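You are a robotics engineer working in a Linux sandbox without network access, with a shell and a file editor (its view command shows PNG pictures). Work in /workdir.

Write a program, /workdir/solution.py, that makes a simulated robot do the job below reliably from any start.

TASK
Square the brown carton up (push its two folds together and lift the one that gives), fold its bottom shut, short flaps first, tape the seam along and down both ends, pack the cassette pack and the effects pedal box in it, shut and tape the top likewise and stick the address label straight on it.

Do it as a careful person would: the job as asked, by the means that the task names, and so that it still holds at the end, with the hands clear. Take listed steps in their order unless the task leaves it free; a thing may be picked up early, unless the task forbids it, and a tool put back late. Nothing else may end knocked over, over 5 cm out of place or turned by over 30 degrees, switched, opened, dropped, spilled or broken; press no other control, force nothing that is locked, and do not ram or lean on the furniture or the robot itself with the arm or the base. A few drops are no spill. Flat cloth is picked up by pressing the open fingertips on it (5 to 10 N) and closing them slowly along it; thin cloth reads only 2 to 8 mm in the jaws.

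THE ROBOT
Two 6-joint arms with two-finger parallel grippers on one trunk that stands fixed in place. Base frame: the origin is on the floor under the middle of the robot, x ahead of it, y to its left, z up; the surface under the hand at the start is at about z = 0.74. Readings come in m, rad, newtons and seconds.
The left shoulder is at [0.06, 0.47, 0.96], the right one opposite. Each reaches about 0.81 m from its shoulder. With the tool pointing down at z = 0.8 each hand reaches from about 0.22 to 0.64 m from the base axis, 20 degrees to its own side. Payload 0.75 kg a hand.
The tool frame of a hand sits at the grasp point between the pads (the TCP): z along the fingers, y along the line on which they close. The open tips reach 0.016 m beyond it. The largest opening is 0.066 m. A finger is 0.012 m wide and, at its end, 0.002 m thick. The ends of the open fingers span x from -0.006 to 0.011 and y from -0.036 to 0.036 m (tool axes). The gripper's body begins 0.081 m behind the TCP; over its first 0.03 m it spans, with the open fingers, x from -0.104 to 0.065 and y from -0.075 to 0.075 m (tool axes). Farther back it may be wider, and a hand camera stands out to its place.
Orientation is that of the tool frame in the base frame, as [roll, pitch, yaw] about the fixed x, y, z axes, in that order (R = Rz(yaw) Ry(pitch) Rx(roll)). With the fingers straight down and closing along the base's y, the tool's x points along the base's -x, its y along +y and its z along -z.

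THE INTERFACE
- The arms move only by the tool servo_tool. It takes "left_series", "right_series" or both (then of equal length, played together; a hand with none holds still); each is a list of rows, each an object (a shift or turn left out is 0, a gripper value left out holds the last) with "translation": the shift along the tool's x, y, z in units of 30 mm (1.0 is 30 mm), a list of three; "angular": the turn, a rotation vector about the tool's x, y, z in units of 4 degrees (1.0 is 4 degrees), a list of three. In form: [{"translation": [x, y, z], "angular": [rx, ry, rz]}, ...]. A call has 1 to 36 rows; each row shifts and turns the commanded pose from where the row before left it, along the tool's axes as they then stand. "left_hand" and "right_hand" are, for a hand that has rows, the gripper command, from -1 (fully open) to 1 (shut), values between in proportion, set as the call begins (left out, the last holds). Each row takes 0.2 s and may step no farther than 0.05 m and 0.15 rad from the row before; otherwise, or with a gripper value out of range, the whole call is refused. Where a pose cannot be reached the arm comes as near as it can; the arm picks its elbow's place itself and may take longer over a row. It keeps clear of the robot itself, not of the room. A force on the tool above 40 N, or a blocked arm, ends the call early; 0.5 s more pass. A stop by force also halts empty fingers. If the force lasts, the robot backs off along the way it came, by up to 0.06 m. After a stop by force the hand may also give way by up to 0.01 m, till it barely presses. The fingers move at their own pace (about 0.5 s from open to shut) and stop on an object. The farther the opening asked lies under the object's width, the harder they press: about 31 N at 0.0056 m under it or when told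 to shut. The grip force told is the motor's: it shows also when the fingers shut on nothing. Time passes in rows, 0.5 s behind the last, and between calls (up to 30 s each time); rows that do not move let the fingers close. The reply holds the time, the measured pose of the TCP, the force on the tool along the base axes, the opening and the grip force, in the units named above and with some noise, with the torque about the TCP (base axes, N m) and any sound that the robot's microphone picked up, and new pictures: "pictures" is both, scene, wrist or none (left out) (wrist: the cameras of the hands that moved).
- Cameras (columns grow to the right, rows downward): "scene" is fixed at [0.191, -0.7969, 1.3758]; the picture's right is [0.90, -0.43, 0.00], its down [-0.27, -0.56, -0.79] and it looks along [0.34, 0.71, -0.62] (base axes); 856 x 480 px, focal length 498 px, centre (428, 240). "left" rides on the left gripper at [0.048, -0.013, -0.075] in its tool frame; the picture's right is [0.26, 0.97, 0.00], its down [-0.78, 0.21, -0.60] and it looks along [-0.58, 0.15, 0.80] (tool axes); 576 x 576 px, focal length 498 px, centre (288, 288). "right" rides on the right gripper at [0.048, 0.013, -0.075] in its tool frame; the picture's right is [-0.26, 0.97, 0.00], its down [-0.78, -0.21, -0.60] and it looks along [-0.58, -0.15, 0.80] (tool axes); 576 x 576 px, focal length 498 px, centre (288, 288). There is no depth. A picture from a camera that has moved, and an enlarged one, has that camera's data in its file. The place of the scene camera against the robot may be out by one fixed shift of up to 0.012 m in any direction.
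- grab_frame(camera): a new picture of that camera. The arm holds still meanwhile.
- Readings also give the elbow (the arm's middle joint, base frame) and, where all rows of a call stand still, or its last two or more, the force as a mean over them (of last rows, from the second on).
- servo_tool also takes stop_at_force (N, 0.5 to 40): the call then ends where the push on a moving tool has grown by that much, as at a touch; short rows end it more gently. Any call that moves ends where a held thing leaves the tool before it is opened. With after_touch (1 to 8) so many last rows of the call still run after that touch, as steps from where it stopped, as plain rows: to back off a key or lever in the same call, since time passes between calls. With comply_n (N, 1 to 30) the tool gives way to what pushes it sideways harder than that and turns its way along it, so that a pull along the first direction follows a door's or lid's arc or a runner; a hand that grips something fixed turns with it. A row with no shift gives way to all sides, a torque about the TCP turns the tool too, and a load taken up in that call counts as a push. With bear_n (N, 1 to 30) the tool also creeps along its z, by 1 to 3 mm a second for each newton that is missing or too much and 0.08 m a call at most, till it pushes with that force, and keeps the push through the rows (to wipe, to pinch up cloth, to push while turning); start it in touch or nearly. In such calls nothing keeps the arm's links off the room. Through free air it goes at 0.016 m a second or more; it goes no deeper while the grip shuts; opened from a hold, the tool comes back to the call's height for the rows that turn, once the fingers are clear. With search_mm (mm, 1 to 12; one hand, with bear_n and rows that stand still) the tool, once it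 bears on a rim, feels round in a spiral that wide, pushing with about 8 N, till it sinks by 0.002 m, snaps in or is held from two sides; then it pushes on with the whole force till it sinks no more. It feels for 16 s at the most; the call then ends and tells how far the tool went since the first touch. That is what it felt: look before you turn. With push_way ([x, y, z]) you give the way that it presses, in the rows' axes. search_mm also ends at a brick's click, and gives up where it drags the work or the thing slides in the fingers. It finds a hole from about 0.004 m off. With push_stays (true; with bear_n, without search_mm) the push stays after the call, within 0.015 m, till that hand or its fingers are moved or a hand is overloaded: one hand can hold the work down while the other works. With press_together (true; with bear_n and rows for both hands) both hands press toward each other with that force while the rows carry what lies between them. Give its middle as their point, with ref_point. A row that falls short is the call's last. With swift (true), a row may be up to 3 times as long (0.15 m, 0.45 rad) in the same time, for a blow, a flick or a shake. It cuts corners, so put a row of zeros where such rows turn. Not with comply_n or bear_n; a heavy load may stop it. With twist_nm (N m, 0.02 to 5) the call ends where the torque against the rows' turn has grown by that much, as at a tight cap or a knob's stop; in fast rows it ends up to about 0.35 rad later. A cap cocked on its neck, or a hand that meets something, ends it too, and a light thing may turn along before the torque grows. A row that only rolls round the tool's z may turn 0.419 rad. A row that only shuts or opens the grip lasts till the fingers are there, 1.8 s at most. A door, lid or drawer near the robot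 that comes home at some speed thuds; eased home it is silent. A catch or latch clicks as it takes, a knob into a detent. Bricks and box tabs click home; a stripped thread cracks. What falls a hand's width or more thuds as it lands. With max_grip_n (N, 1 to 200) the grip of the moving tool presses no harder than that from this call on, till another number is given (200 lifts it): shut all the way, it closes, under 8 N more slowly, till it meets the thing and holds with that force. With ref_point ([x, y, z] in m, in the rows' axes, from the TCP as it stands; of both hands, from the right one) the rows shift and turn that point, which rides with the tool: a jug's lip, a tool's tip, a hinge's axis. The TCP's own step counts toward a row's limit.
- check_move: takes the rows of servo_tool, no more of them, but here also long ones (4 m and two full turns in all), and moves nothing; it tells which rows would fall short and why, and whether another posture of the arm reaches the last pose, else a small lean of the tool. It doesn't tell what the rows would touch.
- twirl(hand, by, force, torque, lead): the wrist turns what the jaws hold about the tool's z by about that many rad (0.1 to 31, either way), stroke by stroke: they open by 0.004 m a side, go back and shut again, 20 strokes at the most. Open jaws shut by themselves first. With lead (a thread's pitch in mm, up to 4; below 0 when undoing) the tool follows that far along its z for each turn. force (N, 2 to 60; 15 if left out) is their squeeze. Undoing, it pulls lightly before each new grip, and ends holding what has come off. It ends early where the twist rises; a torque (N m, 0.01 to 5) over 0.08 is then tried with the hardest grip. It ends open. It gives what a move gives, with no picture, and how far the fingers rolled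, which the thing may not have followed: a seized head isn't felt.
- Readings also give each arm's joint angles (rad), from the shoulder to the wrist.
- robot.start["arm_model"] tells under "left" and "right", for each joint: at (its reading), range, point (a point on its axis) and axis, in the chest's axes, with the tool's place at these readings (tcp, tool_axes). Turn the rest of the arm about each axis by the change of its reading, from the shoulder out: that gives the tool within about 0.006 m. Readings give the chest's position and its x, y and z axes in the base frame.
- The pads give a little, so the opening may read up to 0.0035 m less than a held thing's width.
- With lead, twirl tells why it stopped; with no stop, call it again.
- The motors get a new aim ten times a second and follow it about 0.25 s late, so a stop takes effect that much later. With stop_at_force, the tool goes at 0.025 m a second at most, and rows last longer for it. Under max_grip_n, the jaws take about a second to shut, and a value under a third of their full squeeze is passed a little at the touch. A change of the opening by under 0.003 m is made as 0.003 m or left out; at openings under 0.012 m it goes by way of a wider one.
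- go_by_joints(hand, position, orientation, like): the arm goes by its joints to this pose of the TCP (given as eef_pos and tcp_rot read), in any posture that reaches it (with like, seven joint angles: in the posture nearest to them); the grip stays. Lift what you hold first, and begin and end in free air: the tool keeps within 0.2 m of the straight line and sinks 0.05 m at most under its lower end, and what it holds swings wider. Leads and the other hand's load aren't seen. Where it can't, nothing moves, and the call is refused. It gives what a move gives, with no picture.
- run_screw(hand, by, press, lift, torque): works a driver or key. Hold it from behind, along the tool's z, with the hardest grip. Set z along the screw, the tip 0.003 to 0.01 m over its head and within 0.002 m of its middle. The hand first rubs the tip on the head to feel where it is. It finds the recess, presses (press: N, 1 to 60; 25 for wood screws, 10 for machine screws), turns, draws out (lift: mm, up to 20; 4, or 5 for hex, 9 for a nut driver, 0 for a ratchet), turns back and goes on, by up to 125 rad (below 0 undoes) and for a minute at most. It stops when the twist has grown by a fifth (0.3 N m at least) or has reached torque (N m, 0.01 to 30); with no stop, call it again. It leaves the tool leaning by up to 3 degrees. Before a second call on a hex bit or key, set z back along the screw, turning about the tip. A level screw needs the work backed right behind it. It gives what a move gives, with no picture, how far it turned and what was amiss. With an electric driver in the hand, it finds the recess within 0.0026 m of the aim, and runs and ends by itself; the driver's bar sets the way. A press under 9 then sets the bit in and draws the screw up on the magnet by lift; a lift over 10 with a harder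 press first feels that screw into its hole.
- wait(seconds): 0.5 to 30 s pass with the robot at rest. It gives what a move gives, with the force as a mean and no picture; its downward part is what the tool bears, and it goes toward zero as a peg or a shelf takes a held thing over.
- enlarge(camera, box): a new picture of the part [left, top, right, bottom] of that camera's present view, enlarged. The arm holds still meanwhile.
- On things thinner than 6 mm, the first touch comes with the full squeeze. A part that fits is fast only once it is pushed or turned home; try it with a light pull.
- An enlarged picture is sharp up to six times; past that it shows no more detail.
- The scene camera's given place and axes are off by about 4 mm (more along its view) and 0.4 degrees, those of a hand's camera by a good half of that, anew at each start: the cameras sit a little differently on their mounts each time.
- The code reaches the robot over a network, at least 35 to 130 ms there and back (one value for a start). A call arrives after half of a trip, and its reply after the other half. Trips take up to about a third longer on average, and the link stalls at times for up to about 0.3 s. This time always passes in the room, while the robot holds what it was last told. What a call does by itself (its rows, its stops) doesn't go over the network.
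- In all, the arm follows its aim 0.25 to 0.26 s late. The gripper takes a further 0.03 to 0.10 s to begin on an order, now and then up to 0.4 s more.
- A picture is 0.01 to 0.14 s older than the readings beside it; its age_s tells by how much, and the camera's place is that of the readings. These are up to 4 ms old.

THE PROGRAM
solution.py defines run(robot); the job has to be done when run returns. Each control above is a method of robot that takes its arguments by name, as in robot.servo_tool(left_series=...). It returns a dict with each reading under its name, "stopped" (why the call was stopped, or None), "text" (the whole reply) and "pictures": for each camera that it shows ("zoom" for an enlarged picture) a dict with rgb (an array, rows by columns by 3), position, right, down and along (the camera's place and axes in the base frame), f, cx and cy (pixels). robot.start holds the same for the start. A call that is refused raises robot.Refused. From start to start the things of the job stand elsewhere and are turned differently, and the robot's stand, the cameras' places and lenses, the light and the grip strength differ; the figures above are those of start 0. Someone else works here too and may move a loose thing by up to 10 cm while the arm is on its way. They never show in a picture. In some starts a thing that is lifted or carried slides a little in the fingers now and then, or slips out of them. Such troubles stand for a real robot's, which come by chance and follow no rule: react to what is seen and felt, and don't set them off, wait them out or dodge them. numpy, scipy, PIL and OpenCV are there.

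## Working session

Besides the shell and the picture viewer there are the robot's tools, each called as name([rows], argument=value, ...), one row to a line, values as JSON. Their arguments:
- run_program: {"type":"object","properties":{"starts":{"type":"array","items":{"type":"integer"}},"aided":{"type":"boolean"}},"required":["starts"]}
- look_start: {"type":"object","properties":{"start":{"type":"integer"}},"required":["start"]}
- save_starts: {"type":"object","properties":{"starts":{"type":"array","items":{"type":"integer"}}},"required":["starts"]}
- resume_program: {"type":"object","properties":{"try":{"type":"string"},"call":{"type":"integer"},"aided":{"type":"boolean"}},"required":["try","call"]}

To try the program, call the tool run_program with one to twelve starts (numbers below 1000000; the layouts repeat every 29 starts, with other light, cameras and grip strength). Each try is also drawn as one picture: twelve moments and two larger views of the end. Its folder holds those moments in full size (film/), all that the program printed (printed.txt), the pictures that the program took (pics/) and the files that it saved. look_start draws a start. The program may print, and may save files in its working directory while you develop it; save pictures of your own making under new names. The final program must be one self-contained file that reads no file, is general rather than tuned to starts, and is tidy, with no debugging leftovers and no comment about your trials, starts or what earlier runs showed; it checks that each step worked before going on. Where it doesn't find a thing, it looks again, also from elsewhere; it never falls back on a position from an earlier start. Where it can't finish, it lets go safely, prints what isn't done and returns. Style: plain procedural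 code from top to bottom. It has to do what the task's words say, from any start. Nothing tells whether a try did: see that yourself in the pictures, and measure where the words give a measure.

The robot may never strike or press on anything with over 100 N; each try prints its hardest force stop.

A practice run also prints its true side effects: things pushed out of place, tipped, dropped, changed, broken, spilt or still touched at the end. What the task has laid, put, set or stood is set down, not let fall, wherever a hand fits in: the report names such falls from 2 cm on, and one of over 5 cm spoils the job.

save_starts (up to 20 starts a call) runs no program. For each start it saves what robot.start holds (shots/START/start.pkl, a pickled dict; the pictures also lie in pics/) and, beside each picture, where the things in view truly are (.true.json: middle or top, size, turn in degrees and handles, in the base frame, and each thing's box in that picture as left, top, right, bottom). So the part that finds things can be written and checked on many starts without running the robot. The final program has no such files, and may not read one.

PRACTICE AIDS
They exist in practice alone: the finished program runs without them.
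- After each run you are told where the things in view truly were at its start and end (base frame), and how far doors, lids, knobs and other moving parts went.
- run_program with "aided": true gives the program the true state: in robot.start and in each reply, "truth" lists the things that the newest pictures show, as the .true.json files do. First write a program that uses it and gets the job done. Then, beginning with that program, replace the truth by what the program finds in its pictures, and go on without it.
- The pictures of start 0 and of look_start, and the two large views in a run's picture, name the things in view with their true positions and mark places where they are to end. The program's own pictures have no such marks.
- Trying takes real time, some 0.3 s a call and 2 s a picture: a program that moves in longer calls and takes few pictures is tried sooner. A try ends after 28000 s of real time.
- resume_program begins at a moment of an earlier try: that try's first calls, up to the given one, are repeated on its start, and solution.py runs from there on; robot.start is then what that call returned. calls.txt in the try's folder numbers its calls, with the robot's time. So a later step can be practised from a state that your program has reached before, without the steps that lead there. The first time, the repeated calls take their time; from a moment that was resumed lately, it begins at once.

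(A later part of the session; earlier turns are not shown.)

```bash
cd /workdir; cat f/25_move.py
```

```text
# ---------------------------------------------------------------- moving
# A pose is (position, axes) or (position, axes, force that the hand is to exert).

PLAY = vec(2.4, 8.2, 6.8, 2.7, 3.8, 3.5) / 1000      # how far friction keeps each joint behind its aim
SAG = vec(0, 3.6, 1.9, 12.5, 4.8, 20) / 1000         # give per N m of the arm's own weight
STIFFNESS = vec(260, 285, 300, 48, 90, 12)
NO_FORCE = np.zeros(3)


def joint_signs(h):
    return vec(SIDE[h], 1, 1, SIDE[h], 1, SIDE[h])


def read_pose(h):
    return vec(S.reply[h + '_eef_pos']), Rotation.from_euler('xyz', S.reply[h + '_tcp_rot']).as_matrix()


def take_readings(reply):
    """Notes where the arms are. The coarse joint readings are refined with the pose reading."""
    S.reply = reply
    for h in HANDS:
        q = vec(reply[h + '_joint angles'])[[0, 1, 3, 4, 5, 6]] * joint_signs(h)
        (p, R), (p0, R0), J = read_pose(h), tool_pose(h, q), jacobian(h, q)
        miss = np.r_[p - p0, rotvec(R @ R0.T)]
        S.q[h] = q + J.T @ np.linalg.solve(J @ J.T + np.diag([0.003] * 3 + [0.1] * 3), miss) + S.offset[h]
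        S.width[h] = reply[h + '_width']


def where(h):
    return tool_pose(h, S.q[h])


def aim(h):
    return tool_pose(h, S.goal[h])


def aim_here(h):
    """Starts afresh from where the arm has got to."""
    S.goal[h], S.sent[h], S.force[h] = S.q[h], read_pose(h), NO_FORCE
    S.way[h], S.trim[h], S.bend[h] = np.zeros(6), np.zeros(6), np.zeros(6)


def command(h, q, force):
    """The posture to ask for, so that the soft joints rest at q while the hand exerts the force."""
    elbow, wrist = links(h, q)[2:]
    outward = heading(np.degrees(q[0]))
    upper, fore = (elbow - SHOULDER[h]) @ outward, (wrist - elbow) @ outward
    own = torques(h, q, UP * 7.85, vec(-0.008, 0, -0.11)) - vec(0, 10.8 * upper + 3.4 * fore, 3.4 * fore, 0, 0, 0)
    push = torques(h, q, force, S.contact[h])
    load = torques(h, q, UP * S.load[h][0], S.load[h][1])
    bend = push / STIFFNESS
    S.way[h] = np.clip(S.way[h] + (q - S.goal[h] + 0.15 * (bend - S.bend[h])) / 0.0015, -1, 1)
    S.goal[h], S.bend[h], S.force[h] = q, bend, force
    play = PLAY + vec(0, 0.00155 * abs(own + push + load)[1], 0, 0, 0, 0)
    return q - S.offset[h] + S.trim[h] + SAG * own + bend + load / STIFFNESS + play * S.way[h]


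def line(a, b, step, spin, count=1):
    """The poses after a, up to b, at most a step and a spin (degrees) apart."""
    (p, R, F), (p2, R2, F2) = (*a, NO_FORCE)[:3], (*b, NO_FORCE)[:3]
    w = rotvec(R.T @ R2)
    count = int(np.ceil(max(count, norm(p2 - p) / step, np.degrees(norm(w)) / spin, norm(F2 - F) / 2.5)))
    return [(p + (p2 - p) * t, R @ rot(w * t), F + (F2 - F) * t) for t in np.arange(1, count + 1) / count]


def through(poses, step=0.02, spin=6):
    return [pose for a, b in zip(poses, poses[1:]) for pose in line(a, b, step, spin)]


def path(h, *poses, step=0.02, spin=6):
    """The rows from the hand's present aim through the poses."""
    return through([(*aim(h), S.force[h]), *poses], step, spin)


def check_stop(hands, may_slip):
    stopped = S.reply['stopped']
    if stopped or 'out of reach' in S.reply['text']:
        for h in hands:
            aim_here(h)
        if not (may_slip and stopped and 'left the tool' in stopped):
            raise Trouble(f'a move of the {" and the ".join(hands)} hand was cut short')
    return bool(stopped)


def play(paths, grips=None, may_slip=False):
    """Plays lists of poses, one list a hand, together. grips gives openings to go to."""
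    count = max(len(poses) for poses in paths.values())
    paths = {h: poses + poses[-1:] * (count - len(poses)) for h, poses in paths.items()}
    plans = {h: follow(h, S.goal[h], poses) for h, poses in paths.items()}
    if any(plan is None for plan in plans.values()):
        raise Trouble('a pose is out of reach')
    rows = {h: [] for h in paths}
    for k in range(count):
        sent = {h: tool_pose(h, command(h, plans[h][k], (*paths[h][k], NO_FORCE)[2])) for h in paths}
        parts = max(len(line(S.sent[h], sent[h], 0.048, 8.3)) for h in paths)
        for h in paths:
            for p2, R2, _ in line(S.sent[h], sent[h], 0.048, 8.3, parts):
                p, R = S.sent[h]
                rows[h].append({'translation': (R.T @ (p2 - p) / 0.03).tolist(),
                                'angular': (np.degrees(rotvec(R.T @ R2)) / 4).tolist()})
                S.sent[h] = p2, R2
    hands = {h + '_hand': float(np.clip(1 - 2 * width / WIDE, -1, 1)) for h, width in (grips or {}).items()}
    for k in range(0, len(rows[h]), 36):
        take_readings(S.robot.servo_tool(**{h + '_series': rows[h][k:k + 36] for h in paths}, **hands))
        if check_stop(list(paths), may_slip):
            return


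def move(h, *poses, step=0.02, spin=6, grip=None, may_slip=False):
    play({h: path(h, *poses, step=step, spin=spin)}, None if grip is None else {h: grip}, may_slip)


def shift(h, by, step=0.02, grip=None):
    p, R = aim(h)
    move(h, (p + by, R), step=step, grip=grip)


def grip(h, width):
    play({h: [(*aim(h), S.force[h])] * 2}, {h: width})


def press(h, force):
    move(h, (*aim(h), force))


def lag(h):
    """How far the point with which the hand works stays behind its aim."""
    (p, R), (p2, R2) = aim(h), where(h)
    return p - p2 + (R - R2) @ S.contact[h]


def feel(h, pose, force, most=0.015):
    """Presses on the surface that should be at the pose, and tells how far off it really is."""
    way, off = unit(force), np.zeros(3)
    while norm(off) < most:
        move(h, (pose[0] + off, pose[1], force), step=0.005)
        miss = lag(h) @ way
        off = off - way * miss
        if miss > -0.002:
            break
    if norm(off) > most:
        raise Trouble(f'the {h} hand did not meet what it felt for')
    move(h, (pose[0] + off, pose[1], force))
    return off


def poised(point, R, x=0.0, y=0.0):
    """The pose that puts the fingertips (or a point beside them) at a place."""
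    return point - R @ vec(x, y, TIP), R


def moved(pose, by):
    return (pose[0] + by, *pose[1:])


def turned(pose, point, axis, angle):
    Q = turn(axis, angle)
    return (point + Q @ (pose[0] - point), Q @ pose[1], *pose[2:])


def settle(h, tolerance=0.0015):
    """In free air: corrects what friction has left of the last move."""
    play({h: [aim(h)] * 2})
    for _ in range(3):
        if norm(lag(h)) < tolerance:
            return
        miss = S.goal[h] - S.q[h]
        S.trim[h] = S.trim[h] + np.where(miss * S.way[h] > 0, np.clip(miss, -0.015, 0.015), 0)
        S.way[h] = np.where(np.abs(miss) > 0.002, np.sign(miss), S.way[h])
        play({h: [aim(h)] * 4})


def pause(seconds):
    take_readings(S.robot.wait(seconds=seconds))


def hop(h, q, splits=4):
    """One move by the joints. A move that the robot refuses is made in two halves."""
    asked = command(h, q, NO_FORCE)
    p, R = S.sent[h] = tool_pose(h, asked)
    try:
        take_readings(S.robot.go_by_joints(hand=h, position=p.tolist(),
                                           orientation=Rotation.from_matrix(R).as_euler('xyz').tolist(),
                                           like=np.insert(asked * joint_signs(h), 2, 0).tolist()))
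    except S.robot.Refused:
        aim_here(h)
        if not splits:
            raise Trouble(f'the {h} arm would not take a posture')
        hop(h, (S.q[h] + q) / 2, splits - 1)
        hop(h, q, splits - 1)
    check_stop([h], False)


def travel(h, goal):
    """Takes the arm to a posture through free air."""
    way = route(h, goal)
    if way is None:
        raise Trouble(f'there is no free way for the {h} arm')
    for end in way:
        start = S.q[h]
        aim_here(h)
        for q in np.linspace(start, end, 2 + int(np.max(np.abs(end - start) / vec(0.7, 0.5, 0.6, 1.6, 1, 3))))[1:]:
            hop(h, q)


def plans(h, poses):
    """The arrays of postures, one for each way of bending the wrist, that lead through the poses."""
    rows = [poses[0]] + through(poses, 0.03, 8)
    found = [follow(h, q, rows) for q in postures(h, *poses[0][:2])]
    return [q for q in found if q is not None and np.abs(np.diff(q, axis=0)).max(initial=0) < 0.6]


def ease(h, plan):
    """How far a plan stays from the joint limits and from the stretched wrist."""
    return min(slack(h, plan), np.abs(plan[:, 4]).min() + 0.15, 0.35)


def approach(h, *poses, grip_to=None):
    """Travels to the first pose, in a posture from which the hand can go on through the others."""
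    options = plans(h, poses)
    if not options:
        raise Trouble(f'a place is out of reach of the {h} hand')
    if grip_to is not None:
        grip(h, grip_to)
    travel(h, max(options, key=lambda q: ease(h, q) - 0.02 * np.abs(q[0] - S.q[h]).sum())[0])


def take_up(h, balls=(), weight=0.0, middle=NO_FORCE):
    """Notes what the hand carries (in tool axes), or that it carries nothing."""
    S.carried[h], S.load[h], S.contact[h] = vec(balls).reshape(-1, 4), (weight, middle), vec(0, 0, TIP)


def in_tool(h, balls):
    p, R = where(h)
    return np.column_stack([(balls[:, :3] - p) @ R, balls[:, 3]])
```

```bash
cd /workdir; cat f/30_see.py f/40_cal.py
```

```text
# ---------------------------------------------------------------- seeing

SCENE = 'scene'


def mount(h):
    """Where a hand's camera sits, in tool axes."""
    s = SIDE[h]
    return vec(0.048, 0.013 * s, -0.075), frame(vec(-0.579, -0.153 * s, 0.801), vec(-0.255 * s, 0.967, 0))


def view_of(picture, camera):
    """A picture with its camera's pose as the robot reports it."""
    R = frame(vec(picture['along']), vec(picture['right']))
    return SimpleNamespace(rgb=picture['rgb'], camera=camera, p=vec(picture['position']), R=R, f=picture['f'],
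                           middle=vec(picture['cx'], picture['cy']) - 0.5,
                           q={h: S.q[h] - S.offset[h] for h in HANDS}, width=dict(S.width))


def true_pose(view, offset, errors):
    """The camera's real pose, given the joint offsets and the errors of the cameras' mounts."""
    error = errors[view.camera]
    p, R = view.p + view.R @ error[:3], view.R @ rot(error[3:])
    if view.camera == SCENE:
        return p, R
    q = view.q[view.camera]
    (a, b), (Ra, Rb) = tool_pose(view.camera, vec(q, q + offset[view.camera]))
    return b + Rb @ Ra.T @ (p - a), Rb @ Ra.T @ R


def corrected(view):
    p, R = true_pose(view, S.offset, S.camera_error)
    return SimpleNamespace(**{**vars(view), 'p': p, 'R': R})


def raw_view(camera):
    return view_of(S.robot.grab_frame(camera=camera)['pictures'][camera], camera)


def picture(camera):
    return corrected(raw_view(camera))


def raw_close_up(point, radius):
    """An enlarged scene picture that shows a ball of this radius."""
    scene = corrected(S.scene)
    size = vec(scene.rgb.shape[1::-1])
    half = np.minimum(size / size[1] * radius * scene.f / ((point - scene.p) @ scene.R[:, 2]), size / 2)
    middle = np.clip(project(scene, point), half, size - half)
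    box = [int(round(x)) for x in np.r_[middle - half, middle + half]]
    return view_of(S.robot.enlarge(camera=SCENE, box=box)['pictures']['zoom'], SCENE)


def close_up(point, radius):
    return corrected(raw_close_up(point, radius))


def project(view, points):
    d = (points - view.p) @ view.R
    return view.middle + view.f * d[..., :2] / np.maximum(d[..., 2:], 0.01)


def inside(view, pixels, margin=2):
    return ((pixels > margin) & (pixels < vec(view.rgb.shape[1::-1]) - margin - 1)).all(-1)


def sample(image, pixels):
    """The image's values at an array of pixel positions."""
    flat = pixels.reshape(-1, 2).astype(np.float32)
    padded = np.resize(flat, (len(flat) // 1000 + 1, 1000, 2))
    values = cv2.remap(image, padded, None, cv2.INTER_LINEAR, borderMode=cv2.BORDER_REPLICATE)
    return values.reshape(-1, *image.shape[2:])[:len(flat)].reshape(pixels.shape[:-1] + image.shape[2:])


def behind_balls(eye, points, centres, radii):
    """Which points are hidden from the eye by the balls."""
    rays, centres = unit(points - eye), centres - eye
    along = rays @ centres.T
    return (((centres ** 2).sum(-1) - along ** 2 < radii ** 2) & (along > 0)
            & (along < norm(points - eye)[:, None])).any(1)


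def behind_arms(view, points):
    hidden = np.zeros(len(points), bool)
    for h in HANDS:
        centres, radii = arm_balls(h, (view.q[h] + S.offset[h])[None], view.width[h], carried=False)
        apart = norm(centres[0] - view.p) > radii + 0.012
        hidden |= behind_balls(view.p, points, centres[0][apart], radii[apart] * 1.1 + 0.002)
    return hidden


def looking(h, eye, target, roll):
    """The tool pose that puts the hand's camera at the eye, turned toward the target."""
    along = unit(target - eye)
    p, R = mount(h)
    R = frame(along, turn(along, roll) @ np.cross(along, vec(0.6, 0.1, 0.8))) @ R.T
    return eye - R @ p, R


def tints(rgb):
    """Redness, yellowness and brightness, all as logarithms."""
    r, g, b = np.moveaxis(np.log(cv2.GaussianBlur(rgb.astype(np.float32), (0, 0), 0.8) + 5), -1, 0)
    return np.dstack([r - g, g - b, g])


def table_tint(views):
    points = grid(np.arange(0.35, 0.65, 0.01), np.arange(-0.65, 0.25, 0.01), [TABLE])
    pixels = [project(view, points) for view in views]
    values = np.vstack([sample(tints(view.rgb), at)[inside(view, at)] for view, at in zip(views, pixels)])
    return np.median(values[values[:, 1] > np.percentile(values[:, 1], 85) - 0.15], 0)


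def ramp(x, zero, one):
    return np.clip((x - zero) / (one - zero), 0, 1)


def placed(points, poses):
    """The points of a thing that stands at (x, y, yaw), for one pose or an array of them."""
    poses = vec(poses)
    R = about_axis(2, np.radians(poses[..., 2]))
    return points @ np.swapaxes(R, -1, -2) + (poses * vec(1, 1, 0))[..., None, :]


def grid(*axes):
    return vec(list(product(*axes)))


def match(view, marks, poses):
    """For each pose (x, y, yaw), how well a thing's marks (map, points, weight) agree with a picture."""
    pixels = [project(view, placed(points, poses)) for _, points, _ in marks]
    return sum(weight * (sample(values, at) * inside(view, at)).mean(-1)
               for (values, _, weight), at in zip(marks, pixels))


def scan(view, marks, low, high, allowed=lambda poses: True):
    """The pose in a range that matches best, and its score."""
    count = int(np.clip(np.prod((vec(high) - low) / vec(0.016, 0.016, 12)), 3000, 90000))
    poses, spread = S.rng.uniform(low, high, (count, 3)), vec(0.012, 0.012, 8)
    for _ in range(6):
        scores = np.concatenate([match(view, marks, poses[k:k + 5000]) for k in range(0, len(poses), 5000)])
        scores = scores * allowed(poses)
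        best = poses[np.argsort(-scores)[:100]]
        poses = np.vstack([best, np.clip(np.repeat(best, 25, 0) + S.rng.normal(0, spread, (2500, 3)), low, high)])
        spread = spread * 0.6
    return best[0], scores.max()


# ---------------------------------------------------------------- fitting shapes to edges
# A shape is a function from a list of numbers to (faces, lines): the parallelograms that
# can hide something, and the lines along which the picture should show an edge.

def face(corner, a, b):
    return vec(corner, corner + a, corner + a + b, corner + b)


def faces_of(box):
    middle, R, half = box
    e = 2 * (R * half).T
    low = middle - e.sum(0) / 2
    return vec([face(low + k * e[i], e[i - 1], e[i - 2]) for i in range(3) for k in (0, 1)])


def outline(loops):
    return np.stack([loops, np.roll(loops, -1, -2)], -2).reshape(-1, 2, 3)


def behind_faces(eye, points, faces):
    a, b = faces[:, 1] - faces[:, 0], faces[:, 3] - faces[:, 0]
    local = np.linalg.inv(np.stack([a, b, unit(np.cross(a, b))], -1))
    start = np.einsum('fij,fj->fi', local, eye - faces[:, 0])
    end = np.einsum('fij,nfj->nfi', local, points[:, None] - faces[:, 0])
    crosses = (start[:, 2] * end[..., 2] < 0) & (np.abs(end[..., 2]) > 0.001)
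    share = start[:, 2] / np.where(crosses, start[:, 2] - end[..., 2], 1)
    hit = start[:, :2] + share[..., None] * (end - start)[..., :2]
    return (crosses & (np.abs(hit - 0.5) < 0.495).all(-1)).any(1)


def visible(view, points, faces, name):
    others = [faces_of(box) for other, boxes in S.things.items() if other not in (name, 'unseen') for box in boxes]
    return (inside(view, project(view, points), 4) & ((points - view.p) @ view.R[:, 2] > 0.03)
            & ~behind_arms(view, points) & ~behind_faces(view.p, points, np.vstack([faces, *others])))


def cut_up(shape, x):
    """A function that gives the ends of the shape's lines, cut into short pieces."""
    lines = shape(x)[1]
    single = np.unique(np.round(lines.mean(1) * 2000 + 0.123), axis=0, return_index=True)[1]
    counts = np.maximum(np.round(norm(lines[single, 1] - lines[single, 0]) / 0.014), 1).astype(int)
    index = np.repeat(single, counts)
    shares = np.vstack([(np.arange(n)[:, None] + vec(0, 1)) / n for n in counts])[..., None]
    return lambda y: (lambda ends: ends[:, :1] + shares * (ends[:, 1:] - ends[:, :1]))(shape(y)[1][index])


def edge_profiles(view, ends, reach):
    """How much of an edge the picture shows at each pixel across each piece, from 0 to 1."""
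    if not hasattr(view, 'levels'):
        view.levels = np.log(cv2.GaussianBlur(view.rgb.astype('f4'), (0, 0), 0.7) + 10)
    a, b = np.moveaxis(project(view, ends), 1, 0)
    normals = unit((b - a)[:, ::-1] * vec(1, -1) + 1e-9)
    along = a[:, None] + np.linspace(0.05, 0.95, 8)[:, None] * (b - a)[:, None]
    across = np.arange(-reach - 1, reach + 2)[:, None] * normals[:, None]
    levels = sample(view.levels, along[:, None] + across[:, :, None]).mean(2)
    steps = levels[:, 2:] - levels[:, :-2]
    steps = norm(steps) + 2 * norm(steps - steps.mean(-1, keepdims=True))
    return steps / (steps + 0.12), normals, np.minimum(norm(b - a) / 8, 1)


def fit(views, shape, guess, spread, name, rounds=(1, 0.5, 0.2, 0.08)):
    """The numbers near the guess with which the shape's lines lie best on the pictures' edges.

    Also gives the score of the fit, in all and for each visible piece of line.
    """
    guess, spread = vec(guess), vec(spread)
    x, pieces = guess, cut_up(shape, guess)
    for scale in rounds:
        ends = pieces(x)
        moved = vec([pieces(x + step).mean(1) for step in np.diag(spread * 0.01)])
        tables, slopes, length = [], [], 0
        for view in views:
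            seen = visible(view, ends.mean(1), shape(x)[0], name)
            if seen.any():
                profiles, normals, weights = edge_profiles(view, ends[seen], 60)
                shifts = project(view, moved[:, seen]) - project(view, ends[seen].mean(1))
                slopes.append((shifts * normals).sum(-1) * 100)
                profiles = profiles - cv2.blur(profiles, (25, 1))
                slop = max(0.0008, 0.004 * scale) * view.f / norm(ends.mean((0, 1)) - view.p)
                tables.append(weights[:, None] * cv2.GaussianBlur(
                    cv2.dilate(profiles, np.ones((1, 1 + 2 * int(slop)))), (0, 0), max(0.7, slop / 2), sigmaY=0.01))
                length += weights.sum()
        if length < 8:
            return guess, 0, 0
        table, slope = np.vstack(tables), np.hstack(slopes)
        table[:, [0, -1]] = 0
        steps = S.rng.normal(0, scale, (1500, len(x))) * S.rng.uniform(0, 1.3, (1500, 1))
        for k in range(6):
            columns = np.clip(np.round(steps @ slope) + 60, 0, 120).astype(int)
            scores = table[np.arange(len(table)), columns].sum(1)
            order = np.argsort(0.25 * (((x - guess) / spread + steps) ** 2).sum(1) - scores)[:20]
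            best, score = steps[order], scores[order[0]]
            change = S.rng.normal(0, scale * 0.5 * 0.65 ** k, (500, len(x))) * (S.rng.random((500, len(x))) < 0.6)
            steps = np.vstack([best, np.repeat(best, 25, 0) + change])
        x = x + best[0] * spread
    return x, score, score / length


def best_fit(views, shape, guesses, spread, name):
    rough = [fit(views, shape, guess, spread, name, (1, 0.3)) for guess in guesses] if len(guesses) > 1 else []
    starts = [x for x, _, _ in sorted(rough, key=lambda found: -found[1])[:3]] or guesses
    return max((fit(views, shape, x, spread, name) for x in starts), key=lambda found: found[1])


# ---------------------------------------------------------------- calibration on the leaflet

LEAFLET_WIDTH, LEAFLET_HEIGHT, LEAFLET_SLOPE = 0.42, 0.3, 60


def leaflet_axes(pose):
    """The middle of the leaflet's foot and its axes: across, up the sheet and out of it."""
    back = heading(pose[2])
    across, up = np.cross(back, UP), back * cos(LEAFLET_SLOPE) + UP * sin(LEAFLET_SLOPE)
    return at_height(pose, TABLE), np.column_stack([across, up, np.cross(across, up)])


def find_leaflet(view):
    t = tints(view.rgb) - table_tint([view])
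    white = (ramp(t[..., 1], -0.12, -0.22) * ramp(t[..., 2], -0.3, 0.1) - ramp(t[..., 1], -0.15, -0.05)).astype('f4')
    R, edge = leaflet_axes(vec(0, 0, 0))[1], LEAFLET_WIDTH / 2
    across, up = np.linspace(-edge + 0.02, edge - 0.02, 12), [0.02, 0.05, 0.08]
    marks = []
    for gap, sign in product((0.005, 0.02), (1, -1)):
        part = np.vstack([grid(across, [sign * gap], [0]), grid([sign * gap - edge, edge - sign * gap], up, [0])])
        marks.append((white, part @ R.T + UP * TABLE, sign / 4))
    pose, score = scan(view, marks, (0.5, -0.5, -35), (1.0, 0.2, 35))
    if score < 0.35:
        raise Trouble('the leaflet was not found')
    return pose


def note_leaflet(pose):
    foot, R = leaflet_axes(pose)
    edge, level = LEAFLET_WIDTH / 2, turn(UP, pose[2])
    S.things['leaflet'] = [block(foot, R, (-edge, 0, -0.03), (edge, LEAFLET_HEIGHT + 0.01, 0.003)),
                           block(foot, level, (0.13, -edge, 0), (0.2, edge, 0.26))]


def leaflet_views(h, pose, count):
    """Pictures of the leaflet from postures that differ in every joint."""
    foot, R = leaflet_axes(pose)
    options = []
    for _ in range(1500):
        eye = S.rng.uniform((0.25, -0.45, 0.9), (0.58, 0.35, 1.2))
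        target = foot + R @ S.rng.uniform((-0.08, 0.07, 0), (0.08, 0.18, 0))
        if 0.2 < norm(target - eye) < 0.55 and unit(eye - target) @ R[:, 2] > 0.55:
            options += [q for q in postures(h, *looking(h, eye, target, S.rng.uniform(0, 360)))
                        if slack(h, q) > 0.15 and abs(q[4]) > 0.15]
    options = vec(options)
    options = options[clearance(h, options) > S.gap]
    scaled = options / options.std(0) * vec(1.5, 1.5, 1.5, 1, 1, 0.7)
    chosen = [0]
    while len(chosen) < count:
        chosen.append(norm(scaled[:, None] - scaled[chosen]).min(1).argmax())
    views, left = [], list(options[chosen])
    while left:
        q = left.pop(np.argmin([norm(q - S.q[h]) for q in left]))
        if route(h, q) is not None:
            travel(h, q)
            pause(0.6)
            views.append(raw_view(h))
    return views


def leaflet_features(view, pose):
    """Features of the leaflet as seen square on: places on the sheet, rays and descriptors."""
    foot, R = leaflet_axes(pose)
    across, up = np.meshgrid(np.arange(-0.25, 0.25, 0.0007), np.arange(-0.04, 0.34, 0.0007))
    sheet = foot + across[..., None] * R[:, 0] + up[..., None] * R[:, 1]
    pixels = project(view, sheet)
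    grey = sample(cv2.cvtColor(view.rgb, cv2.COLOR_RGB2GRAY), pixels)
    grey = cv2.createCLAHE(2.0, (4, 4)).apply(grey)
    keys, descriptors = cv2.SIFT_create(1200).detectAndCompute(grey, inside(view, pixels, 8).astype(np.uint8))
    spots = vec([key.pt for key in keys]).reshape(-1, 2)
    rays = (sample(pixels.astype('f4'), spots) - view.middle) / view.f if keys else spots
    return spots * 0.0007, np.column_stack([rays, np.ones(len(rays))]), descriptors


def matching_rays(a, b):
    if min(len(a[0]), len(b[0])) < 20:
        return None
    pairs = [(m.queryIdx, m.trainIdx) for m, n in cv2.BFMatcher().knnMatch(a[2], b[2], 2)
             if m.distance < 0.75 * n.distance and norm(a[0][m.queryIdx] - b[0][m.trainIdx]) < 0.15]
    if len(pairs) < 15:
        return None
    i, j = np.transpose(pairs)
    good = cv2.findHomography(a[0][i], b[0][j], cv2.RANSAC, 0.0012)[1][:, 0] > 0
    if good.sum() < max(14, 0.35 * len(pairs)):
        return None
    keep = S.rng.permutation(np.flatnonzero(good))[:40]
    return a[1][i[keep]], b[1][j[keep]]


def solve_calibration(views, pose):
    """Finds the joint offsets and camera errors with which all pictures of the leaflet agree."""
    features = [leaflet_features(view, pose) for view in views]
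    links_found = [(i, j, matching_rays(features[i], features[j])) for i, j in combinations(range(len(views)), 2)]
    links_found = [link for link in links_found if link[2] is not None]
    for camera, need in ((LEFT, 8), (RIGHT, 8), (SCENE, 1)):
        if len({k for link in links_found for k in link[:2] if views[k].camera == camera}) < need:
            raise Trouble(f'the {camera} camera saw too little of the leaflet')
    first, second = (np.concatenate([[link[k]] * len(link[2][0]) for link in links_found]) for k in (0, 1))
    rays_first, rays_second = (np.vstack([link[2][k] for link in links_found]) for k in (0, 1))
    foot, axes = leaflet_axes(pose)
    usual = np.r_[[0.04] * 12, ([0.003] * 3 + [0.004] * 3) * 2, [0.01] * 3, [0.007] * 3, 0.1, 0.1, 0.03]

    def unpack(x):
        x = x * usual
        return {LEFT: x[:6], RIGHT: x[6:12]}, {LEFT: x[12:18], RIGHT: x[18:24], SCENE: x[24:30]}, x[30:]

    def misses(x):
        offset, errors, (a, b, out) = unpack(x)
        p, R = (vec(part) for part in zip(*(true_pose(view, offset, errors) for view in views)))
        normal = axes @ vec(a, b, 1)
        rays = np.einsum('nij,nj->ni', R[first], rays_first)
        points = p[first] + rays * (((foot - p[first]) @ normal + out) / (rays @ normal))[:, None]
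        d = np.einsum('nij,ni->nj', R[second], points - p[second])
        return (d[:, :2] / d[:, 2:] - rays_second[:, :2]).ravel() * 500

    x = np.zeros(len(usual))
    for scale in (30, 5, 1.5):
        weights = 0.15 / np.sqrt(1 + (misses(x) / scale) ** 2)
        x = least_squares(lambda y: np.r_[misses(y) * weights, y], x, max_nfev=8).x
    if np.median(np.abs(misses(x))) > 1.5:
        raise Trouble('the pictures of the leaflet do not agree')
    return unpack(x)[:2]


def calibrate():
    S.scene = raw_view(SCENE)
    pose = find_leaflet(S.scene)
    note_leaflet(pose)
    foot, R = leaflet_axes(pose)
    views = [S.scene, raw_close_up(foot + R[:, 1] * 0.1, 0.17)]
    for attempt in range(2):
        for h in HANDS:
            views += leaflet_views(h, pose, 12)
            park(h)
        try:
            S.offset, S.camera_error = solve_calibration(views, pose)
            break
        except Trouble:
            if attempt:
                raise
    S.table_tint = {camera: table_tint([view for view in views if view.camera == camera]) for camera in S.camera_error}
    take_readings(S.reply)
    for h in HANDS:
        aim_here(h)
        park(h)
    note_leaflet(find_leaflet(corrected(S.scene)))


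def park(h):
    """Takes the arm aside, where it hides the least of the table from the scene camera."""
    if h not in S.rest:
        table = grid(np.arange(0.28, 0.8, 0.04), np.arange(-0.64, 0.34, 0.04), [TABLE + 0.04])
        options = [vec(-SIDE[h] * out, back, 1.75, 0, 1.35 - back, 0) for out in (-0.2, 0, 0.3, 0.6, 0.9)
                   for back in (-0.3, -0.1, 0.1)]

        def hides(q):
            centres, radii = arm_balls(h, q[None], WIDE)
            return behind_balls(S.scene.p, table, centres[0], radii + 0.015).sum() + 4 * abs(q[0]) + abs(q[1] + 0.1)
        S.rest[h] = min(options, key=hides)
    if norm(S.q[h] - S.rest[h]) > 0.05:
        travel(h, S.rest[h])


def wake(robot):
    vars(S).clear()
    S.robot, S.rng = robot, np.random.default_rng(0)
    for name in 'q width goal sent force way trim bend carried load contact rest pose'.split():
        setattr(S, name, {})
    S.offset = {h: np.zeros(6) for h in HANDS}
    S.camera_error = {camera: np.zeros(6) for camera in (SCENE, LEFT, RIGHT)}
    S.things = {'unseen': [block(np.zeros(3), np.eye(3), (0.2, -0.9, 0), (1.1, 0.45, 0.82))],
                'wall': [block(np.zeros(3), np.eye(3), (0.95, -2, 0), (2, 2, 2))]}
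    S.gap = 0.04
    take_readings(robot.start)
    S.scene = view_of(robot.start['pictures'][SCENE], SCENE)
    for h in HANDS:
        take_up(h)
        aim_here(h)
    for h in HANDS:
        park(h)
```

```bash
cd /workdir; cat f/50_find.py
```

```text
# ---------------------------------------------------------------- the things on the table
# A thing that stands on the table has the pose (x, y, yaw).

CARTON, CASSETTE, PEDAL, LABEL, GUN = 'carton', 'cassette pack', 'effects pedal box', 'label', 'tape gun'
GOODS = {PEDAL: vec(0.105, 0.052, 0.048), CASSETTE: vec(0.112, 0.054, 0.070)}
LABEL_LENGTH, LABEL_WIDTH, FEEDER_TOP = 0.114, 0.076, 0.815
LONG, SHORT, FLAP = 0.21, 0.15, 0.075                  # the carton's walls and flaps
ROLL, ROLLER, ROLLER_RADIUS = vec(0.0365, 0.01, 0), vec(0.1415, -0.051, 0), 0.0115
HANDLE = vec(-0.153, -0.03, -0.014), vec(-0.023, -0.004, 0.014)
GUN_HEIGHT = 0.769
GOOD_FIT = 0.12


def axes_of(pose, z=TABLE):
    return at_height(pose, z), about_axis(2, np.radians(pose[2]))


def boxes_of(name, pose):
    """The boxes that the arms keep clear of. The label points to its free end."""
    if name in GOODS:
        corners = [(GOODS[name] * vec(-0.5, -0.5, 0), GOODS[name] * vec(0.5, 0.5, 1))]
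    elif name == LABEL:
        corners = [((-0.087, -0.061, 0), (0.035, 0.061, 0.073))]
    elif name == GUN:
        return gun_boxes(*axes_of(pose, GUN_HEIGHT))
    else:
        corners = [((-LONG / 2, -0.126, 0), (LONG / 2 + SHORT, 0.126, 0.009))]
    return [block(*axes_of(pose), low, high) for low, high in corners]


def gun_boxes(p, R):
    return [block(p, R, *corners) for corners in (HANDLE, ((-0.02, -0.05, -0.028), (0.085, 0.06, 0.028)),
                                                  ((0.085, -0.063, -0.028), (0.153, -0.005, 0.028)))]


def circle(middle, radius, count):
    return middle + radius * vec([heading(a) for a in np.arange(count) * 360 / count])


def gun_model():
    handle = faces_of(block(np.zeros(3), np.eye(3), HANDLE[0] + 0.002, HANDLE[1] - 0.002))
    faces, lines = [handle], [outline(handle), outline(circle(ROLL + UP * 0.025, 0.038, 16))]
    for middle, radius, half, count in ((ROLL, 0.053, 0.024, 24), (ROLLER, ROLLER_RADIUS, 0.026, 8)):
        rim = circle(middle - UP * half, radius, count)
        lines += [outline(rim), outline(rim + 2 * half * UP)]
        caps = rim[(np.arange(count // 2)[:, None] + [0, 1, count // 2, count // 2 + 1]) % count]
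        faces += [[face(a, b - a, 2 * half * UP) for a, b in outline(rim)], caps, caps + 2 * half * UP]
    return np.vstack(faces), np.vstack(lines)


def flat_model():
    """The upper layer of the flat carton: fold A is at -x, and fold C, which gives, at +x."""
    a, slot, c = -LONG / 2, SHORT - LONG / 2, LONG / 2 + SHORT
    lines = [[(a - 0.001, -0.047, 0.008), (a - 0.001, 0.047, 0.008)], [(c + 0.001, -0.05, 0.011), (c + 0.001, 0.05, 0.011)]]
    for side, (start, end, hinge, low, high) in product((1, -1), ((a + 0.003, slot - 0.003, 0.047, 0.008, 0.012),
                                                                  (slot + 0.002, c - 0.002, 0.0505, 0.015, 0.011))):
        flap = face(vec(start, side * hinge, low), vec(end - start, 0, high - low), vec(0, side * FLAP, 0))
        lines += list(outline(flap)[1:])
    return face(vec(a, -0.125, 0), vec(c - a, 0, 0), vec(0, 0.25, 0))[None] + UP * TABLE, vec(lines) + UP * TABLE


def model_of(name):
    """The faces and lines of a thing that stands at (0, 0, 0)."""
    if name == GUN:
        return [part + UP * GUN_HEIGHT for part in gun_model()]
    if name == CARTON:
        return flat_model()
    if name == LABEL:
        faces = face(vec(-LABEL_LENGTH / 2, -LABEL_WIDTH / 2, FEEDER_TOP), vec(LABEL_LENGTH, 0, 0),
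                     vec(0, LABEL_WIDTH, 0))[None]
    else:
        faces = faces_of(boxes_of(name, np.zeros(3))[0])
    return faces, outline(faces)


def shape_of(name):
    faces, lines = model_of(name)
    return lambda pose: (placed(faces, pose), placed(lines, pose))


def colour_maps(view):
    red, yellow, bright = np.moveaxis(tints(view.rgb) - S.table_tint[view.camera], -1, 0)
    pixel = view.f / max(norm(view.p - vec(0.5, -0.1, TABLE)), 0.35)
    dips = cv2.morphologyEx(bright.astype('f4'), cv2.MORPH_BLACKHAT, np.ones((2 * int(0.006 * pixel) + 1,) * 2))
    brown = cv2.GaussianBlur(ramp(np.abs(red), 0.25, 0.12) * ramp(np.abs(yellow), 0.3, 0.15), (0, 0), 0.008 * pixel)
    maps = {'orange': ramp(red, 0.2, 0.32) * ramp(red, 0.8, 0.62) * ramp(yellow, -0.25, -0.12),
            'red': ramp(red, 0.4, 0.6) * ramp(yellow, -0.02, -0.15),
            'teal': ramp(red, -0.42, -0.56),
            'white': ramp(bright, 0.15, 0.4) * ramp(yellow, -0.1, -0.2),
            'dark': ramp(bright, -0.15, -0.4) * ramp(yellow, -0.15, -0.28) * ramp(red, 0.1, -0.05),
            'brown': brown,
            'table': ramp(yellow, -0.17, -0.08),
            'slot': 3 * cv2.GaussianBlur(ramp(dips, 0.1, 0.45) * ramp(brown, 0.4, 0.6), (0, 0), 0.004 * pixel)}
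    return {colour: values.astype('f4') for colour, values in maps.items()}


def colour_marks(name):
    """Groups of points on and around a thing: (colour, points, weight of the group)."""
    if name in GOODS:
        colour, (a, b, c) = 'teal' if name == PEDAL else 'orange', GOODS[name]
        body = grid(np.linspace(-0.46, 0.46, 6) * a, vec(-0.42, 0, 0.42) * b, TABLE + vec(0.1, 0.5, 0.95) * c)
        return [(colour, body, 1.3), (colour, circle(UP * (TABLE + c / 2), 0.09, 12), -0.7)]
    if name == LABEL:
        around = np.vstack([grid(np.linspace(-0.07, 0.01, 5), (-0.048, 0.048), [FEEDER_TOP]),
                            grid([-0.068], np.linspace(-0.04, 0.04, 6), [FEEDER_TOP])])
        sheet = grid(np.linspace(-0.052, 0.052, 7), np.linspace(-0.034, 0.034, 5), [FEEDER_TOP])
        return [('white', sheet, 0.7), ('dark', around, 0.5), ('white', around, -0.5), ('dark', sheet, -0.3)]
    if name == GUN:
        handle = grid(np.linspace(-0.148, -0.028, 10), (-0.024, -0.01), [GUN_HEIGHT + 0.01])
        top = ROLL + UP * (GUN_HEIGHT + 0.025)
        return [('red', handle, 0.5), ('red', np.vstack([circle(top, 0.015, 4), circle(top, 0.032, 10)]), 0.5),
                ('red', circle(top, 0.047, 10), -0.4)]
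    across, slot = np.r_[np.linspace(0.056, 0.12, 6), -np.linspace(0.056, 0.12, 6)], SHORT - LONG / 2
    beside = np.vstack([grid((slot - 0.02, slot + 0.02), across[::2], [TABLE + 0.012]),
                        grid([slot], (-0.15, -0.025, 0, 0.025, 0.15), [TABLE + 0.012])])
    sheet = grid(np.linspace(-0.09, 0.24, 5), (-0.11, 0, 0.11), [TABLE + 0.012])
    return [('slot', grid([slot], across, [TABLE + 0.012]), 0.8), ('slot', beside, -1), ('brown', sheet, 0.3)]


def colours(view):
    if not hasattr(view, 'colours'):
        view.colours = colour_maps(view)
    return view.colours


def resembles(view, name, pose):
    """Whether what the picture shows of a thing at this pose has its colours. None if it shows too little."""
    marks = []
    for colour, points, weight in colour_marks(name):
        seen = visible(view, placed(points, pose), np.zeros((0, 4, 3)), name)
        if seen.mean() >= 0.3:
            marks.append((colours(view)[colour], points[seen], weight))
    if sum(weight for _, _, weight in marks if weight > 0) < 0.5:
        return None
    return match(view, marks, pose) / sum(weight for _, _, weight in marks if weight > 0) > 0.4


def spot(view, name, low=(0.2, -0.8, -180), high=(0.8, 0.42, 180)):
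    """Searches a picture for a thing by its colours and then by its edges. None if it is not there."""
    def allowed(poses):
        points = poses * vec(1, 1, 0) + UP * (TABLE + 0.03)
        gaps = [box_distance(points, box) for other in (GUN, 'leaflet') if other != name
                for box in S.things.get(other, [])]
        return (np.min(gaps, 0) > 0.02) & (poses[:, 0] > S.near_edge) & (poses[:, 1] < S.left_edge)

    marks = [(colours(view)[colour], points, weight) for colour, points, weight in colour_marks(name)]
    guesses = [scan(view, marks, low, high, allowed)[0]]
    if name in GOODS:
        guesses += [guesses[0] + vec(0, 0, by) for by in (-25, 25)]
    if name == CARTON:
        guesses.append(vec(*placed(vec([[2 * SHORT - LONG, 0, 0]]), guesses[0])[0, :2], wrap(guesses[0][2] + 180)))
    pose, _, quality = best_fit([view], shape_of(name), guesses, (0.008, 0.008, 6), name)
    return pose if quality > GOOD_FIT and resembles(view, name, pose) else None


def table_edges(view):
    """The x of the table's near edge and the y of its left edge."""
    def edge(places, points_at):
        shares = []
        for place in places:
            points = np.vstack([points_at(place + step) for step in (-0.02, -0.01, 0.01, 0.02)])
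            pixels = project(view, points)
            seen = (inside(view, pixels) & ~behind_arms(view, points)).reshape(4, -1).all(0)
            table = sample(colours(view)['table'], pixels).reshape(4, -1)[:, seen]
            shares.append(vec(-1, -1, 1, 1) @ table.sum(1) / (seen.sum() + 3) / 2)
        return places[np.argmax(np.abs(shares))] if np.abs(shares).max() > 0.25 else None

    near = edge(np.arange(0.14, 0.4, 0.004), lambda x: grid([x], np.arange(-0.6, 0.2, 0.02), [TABLE]))
    left = edge(np.arange(0.2, 0.5, 0.004), lambda y: grid(np.arange(0.36, 0.9, 0.015), [y], [TABLE]))
    return near or 0.3, left or 0.3


def note(name, pose):
    S.pose[name], S.things[name] = vec(pose), boxes_of(name, pose)


def is_free(h):
    return not len(S.carried[h]) and not S.force[h].any()


def view_from(h, target, way, far=0.3):
    """Takes the hand's camera to a place that lies this way from the target. None if it cannot get there."""
    options = [q for _ in range(300)
               for q in postures(h, *looking(h, target + unit(unit(way) + S.rng.normal(0, 0.2, 3)) * far, target,
                                             S.rng.uniform(0, 360))) if slack(h, q) > 0.15]
    for q in sorted(options, key=lambda q: norm(q - S.q[h]))[:80]:
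        if clearance(h, q, width=WIDE)[0] > S.gap + 0.01 and route(h, q) is not None:
            travel(h, q)
            grip(h, WIDE)
            return picture(h)
    return None


def table_views(first):
    """Pictures of the table, one after the other: from the scene camera, then from the free hands."""
    yield first
    free = [h for h in HANDS if is_free(h)]
    for h in free:
        park(h)
    yield picture(SCENE)
    for h, x, y in ((RIGHT, 0.48, -0.55), (LEFT, 0.5, 0.15), (RIGHT, 0.48, -0.2), (LEFT, 0.38, 0.05),
                    (LEFT, 0.6, 0.25), (RIGHT, 0.4, -0.68), (RIGHT, 0.6, -0.45)):
        view = view_from(h, vec(x, y, TABLE), UP, 0.42) if h in free else None
        if view:
            yield view
            park(h)


def locate(name, first=None):
    """Searches the whole table for a thing."""
    for view in table_views(first or picture(SCENE)):
        pose = spot(view, name)
        if pose is not None:
            return note(name, pose)
    raise Trouble(f'the {name} was not found')


def look_again(name, *hands):
    """Brings a thing's pose up to date from close by, and searches for the thing if it has gone."""
    before = S.pose[name]
    views = [picture(h) for h in hands] + [close_up(S.things[name][0][0], 0.25 if name in (CARTON, GUN) else 0.16)]
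    pose, _, quality = fit(views, shape_of(name), before, (0.006, 0.006, 4), name)
    verdicts = [resembles(view, name, pose) for view in views]
    if quality > GOOD_FIT and any(verdicts):
        return note(name, pose)
    for view in views:
        pose = spot(view, name, before - vec(0.13, 0.13, 180), before + vec(0.13, 0.13, 180))
        if pose is not None:
            return note(name, fit(views, shape_of(name), pose, (0.003, 0.003, 2), name)[0])
    for h in hands:
        back_off(h)
    locate(name)


def back_off(h, by=0.06):
    """Draws the hand back and up, as far as it can go."""
    p, R = aim(h)
    for way in (unit(UP - R[:, 2]), -R[:, 2], UP):
        if follow(h, S.goal[h], line((p, R), (p + way * by, R), 0.02, 6)) is not None:
            return move(h, (p + way * by, R), step=0.012)


def survey():
    view = picture(SCENE)
    S.near_edge, S.left_edge = table_edges(view)
    for name in (GUN, CARTON, LABEL, *GOODS):
        locate(name, view)
    del S.things['unseen']
    S.gap = 0.02


# ---------------------------------------------------------------- the opened carton
# Lying on its side, it has the pose (x, y, yaw, opening angle). Standing, it has the pose
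# (x, y, yaw, shear, and the angles of its four upper flaps), and its rim is at S.rim.
# It then has the axes d (from end B to end A) and f (from the near wall to the far one).

NEAR, END_A, FAR, END_B = 4, 5, 6, 7
HALF_LONG, HALF_SHORT, END = 0.1067, 0.0767, 0.1085     # to the hinges, and to the outside of an end
BOARD = 0.0035
BOTTOM_UP, UPRIGHT, FLOOR = 0.913, 0.8395, 0.748


def tube(corners, axis, angles, lower_flaps):
    faces = []
    for (a, b), hinge, angle in zip(outline(vec(corners)), (0.0505, 0.047) * 2, angles):
        along = unit(b - a)
        inward = np.cross(axis, along)
        inward = inward * np.sign(inward @ (np.mean(corners, 0) - a))
        a2, width = a + along * 0.004, b - a - along * 0.008
        faces += [face(a - axis * 0.0505, b - a, axis * (0.0505 + hinge)),
                  face(a2 + axis * hinge - (inward * cos(angle) - axis * sin(angle)) * 0.001 * sin(angle), width,
                       FLAP * (axis * cos(angle) + inward * sin(angle)))]
        if lower_flaps:
            faces.append(face(a2 - axis * hinge, width, -axis * FLAP))
    faces = vec(faces)
    per_wall = faces.reshape(4, -1, 4, 3)
    lines = [outline(per_wall[:, 0])[k::4] for k in ((1,) if lower_flaps else (0, 1))]
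    return faces, np.vstack(lines + [outline(per_wall[:, 1:])[k::4] for k in (1, 2, 3)] + [outline(per_wall[:, 1])[::4]])


def lying(pose):
    o, R = axes_of(pose, TABLE + 0.001)
    u, wall = R[:, 0] * (LONG / 2 + 0.002), (R[:, 0] * cos(pose[3]) + UP * sin(pose[3])) * (SHORT + 0.005)
    return tube([o - u, o + u, o + u + wall, o - u + wall], -R[:, 1], [0] * 4, True)


def standing(pose):
    c, d = at_height(pose, S.rim - 0.047), heading(pose[2]) * (HALF_LONG + 0.001)
    f = heading(pose[2] - 90 + pose[3]) * (HALF_SHORT + 0.001)
    return tube([c - d - f, c + d - f, c + d + f, c - d + f], UP, pose[4:], S.rim == BOTTOM_UP)


def note_carton(pose):
    S.pose[CARTON] = pose = vec(pose)
    o, R = axes_of(pose)
    points = ((lying if len(pose) == 4 else standing)(pose)[0].reshape(-1, 3) - o) @ R
    S.things[CARTON] = [block(o, R, points.min(0) - 0.001, points.max(0) + 0.003)]
    if len(pose) > 4:
        S.c, S.d, S.f = at_height(pose, S.rim), R[:, 0], -R[:, 1]


def on_carton(s, w, z):
    """A place along d, along f and above the rim."""
    return S.c + S.d * s + S.f * w + UP * z


def look_at_carton(*hands, expect=None):
    """Brings the opened carton's pose up to date. expect gives the angles that should have changed."""
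    guess = S.pose[CARTON].copy()
    shape, spread = (lying, vec(0.006, 0.006, 3, 4)) if len(guess) == 4 else (standing, vec(0.006, 0.006, 3, 1, *[3] * 4))
    for k, angle in (expect or {}).items():
        guess[k] = angle
    views = [picture(h) for h in hands] + [close_up(S.things[CARTON][0][0], 0.23)]
    near = [guess] + [guess + np.pad(by, (0, len(guess) - 3)) for by in grid((-0.015, 0.015), (-0.015, 0.015), [0])]
    pose, _, quality = best_fit(views, shape, near, spread, CARTON)
    if quality < GOOD_FIT:
        around = grid(*[np.linspace(-0.1, 0.1, 9)] * 2, (-12, 0, 12))
        pose, _, quality = best_fit(views, shape, guess + np.pad(around, ((0, 0), (0, len(guess) - 3))), spread, CARTON)
    for h in HANDS:
        view = view_from(h, S.things[CARTON][0][0], UP, 0.4) if quality < GOOD_FIT and is_free(h) else None
        if view:
            views.append(view)
            pose, _, quality = best_fit([view], shape, guess + np.pad(around, ((0, 0), (0, len(guess) - 3))), spread, CARTON)
    if quality < GOOD_FIT:
        raise Trouble('the carton was not found')
    for k in expect or {}:
        tries = [np.r_[pose[:k], angle, pose[k + 1:]] for angle in np.arange(2, 125, 12)]
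        pose = best_fit(views, shape, [pose] + tries, np.where(np.arange(len(pose)) == k, 4, spread / 4), CARTON)[0]
    note_carton(fit(views, shape, pose, spread / 2, CARTON)[0] if expect else pose)
    return S.pose[CARTON]
```

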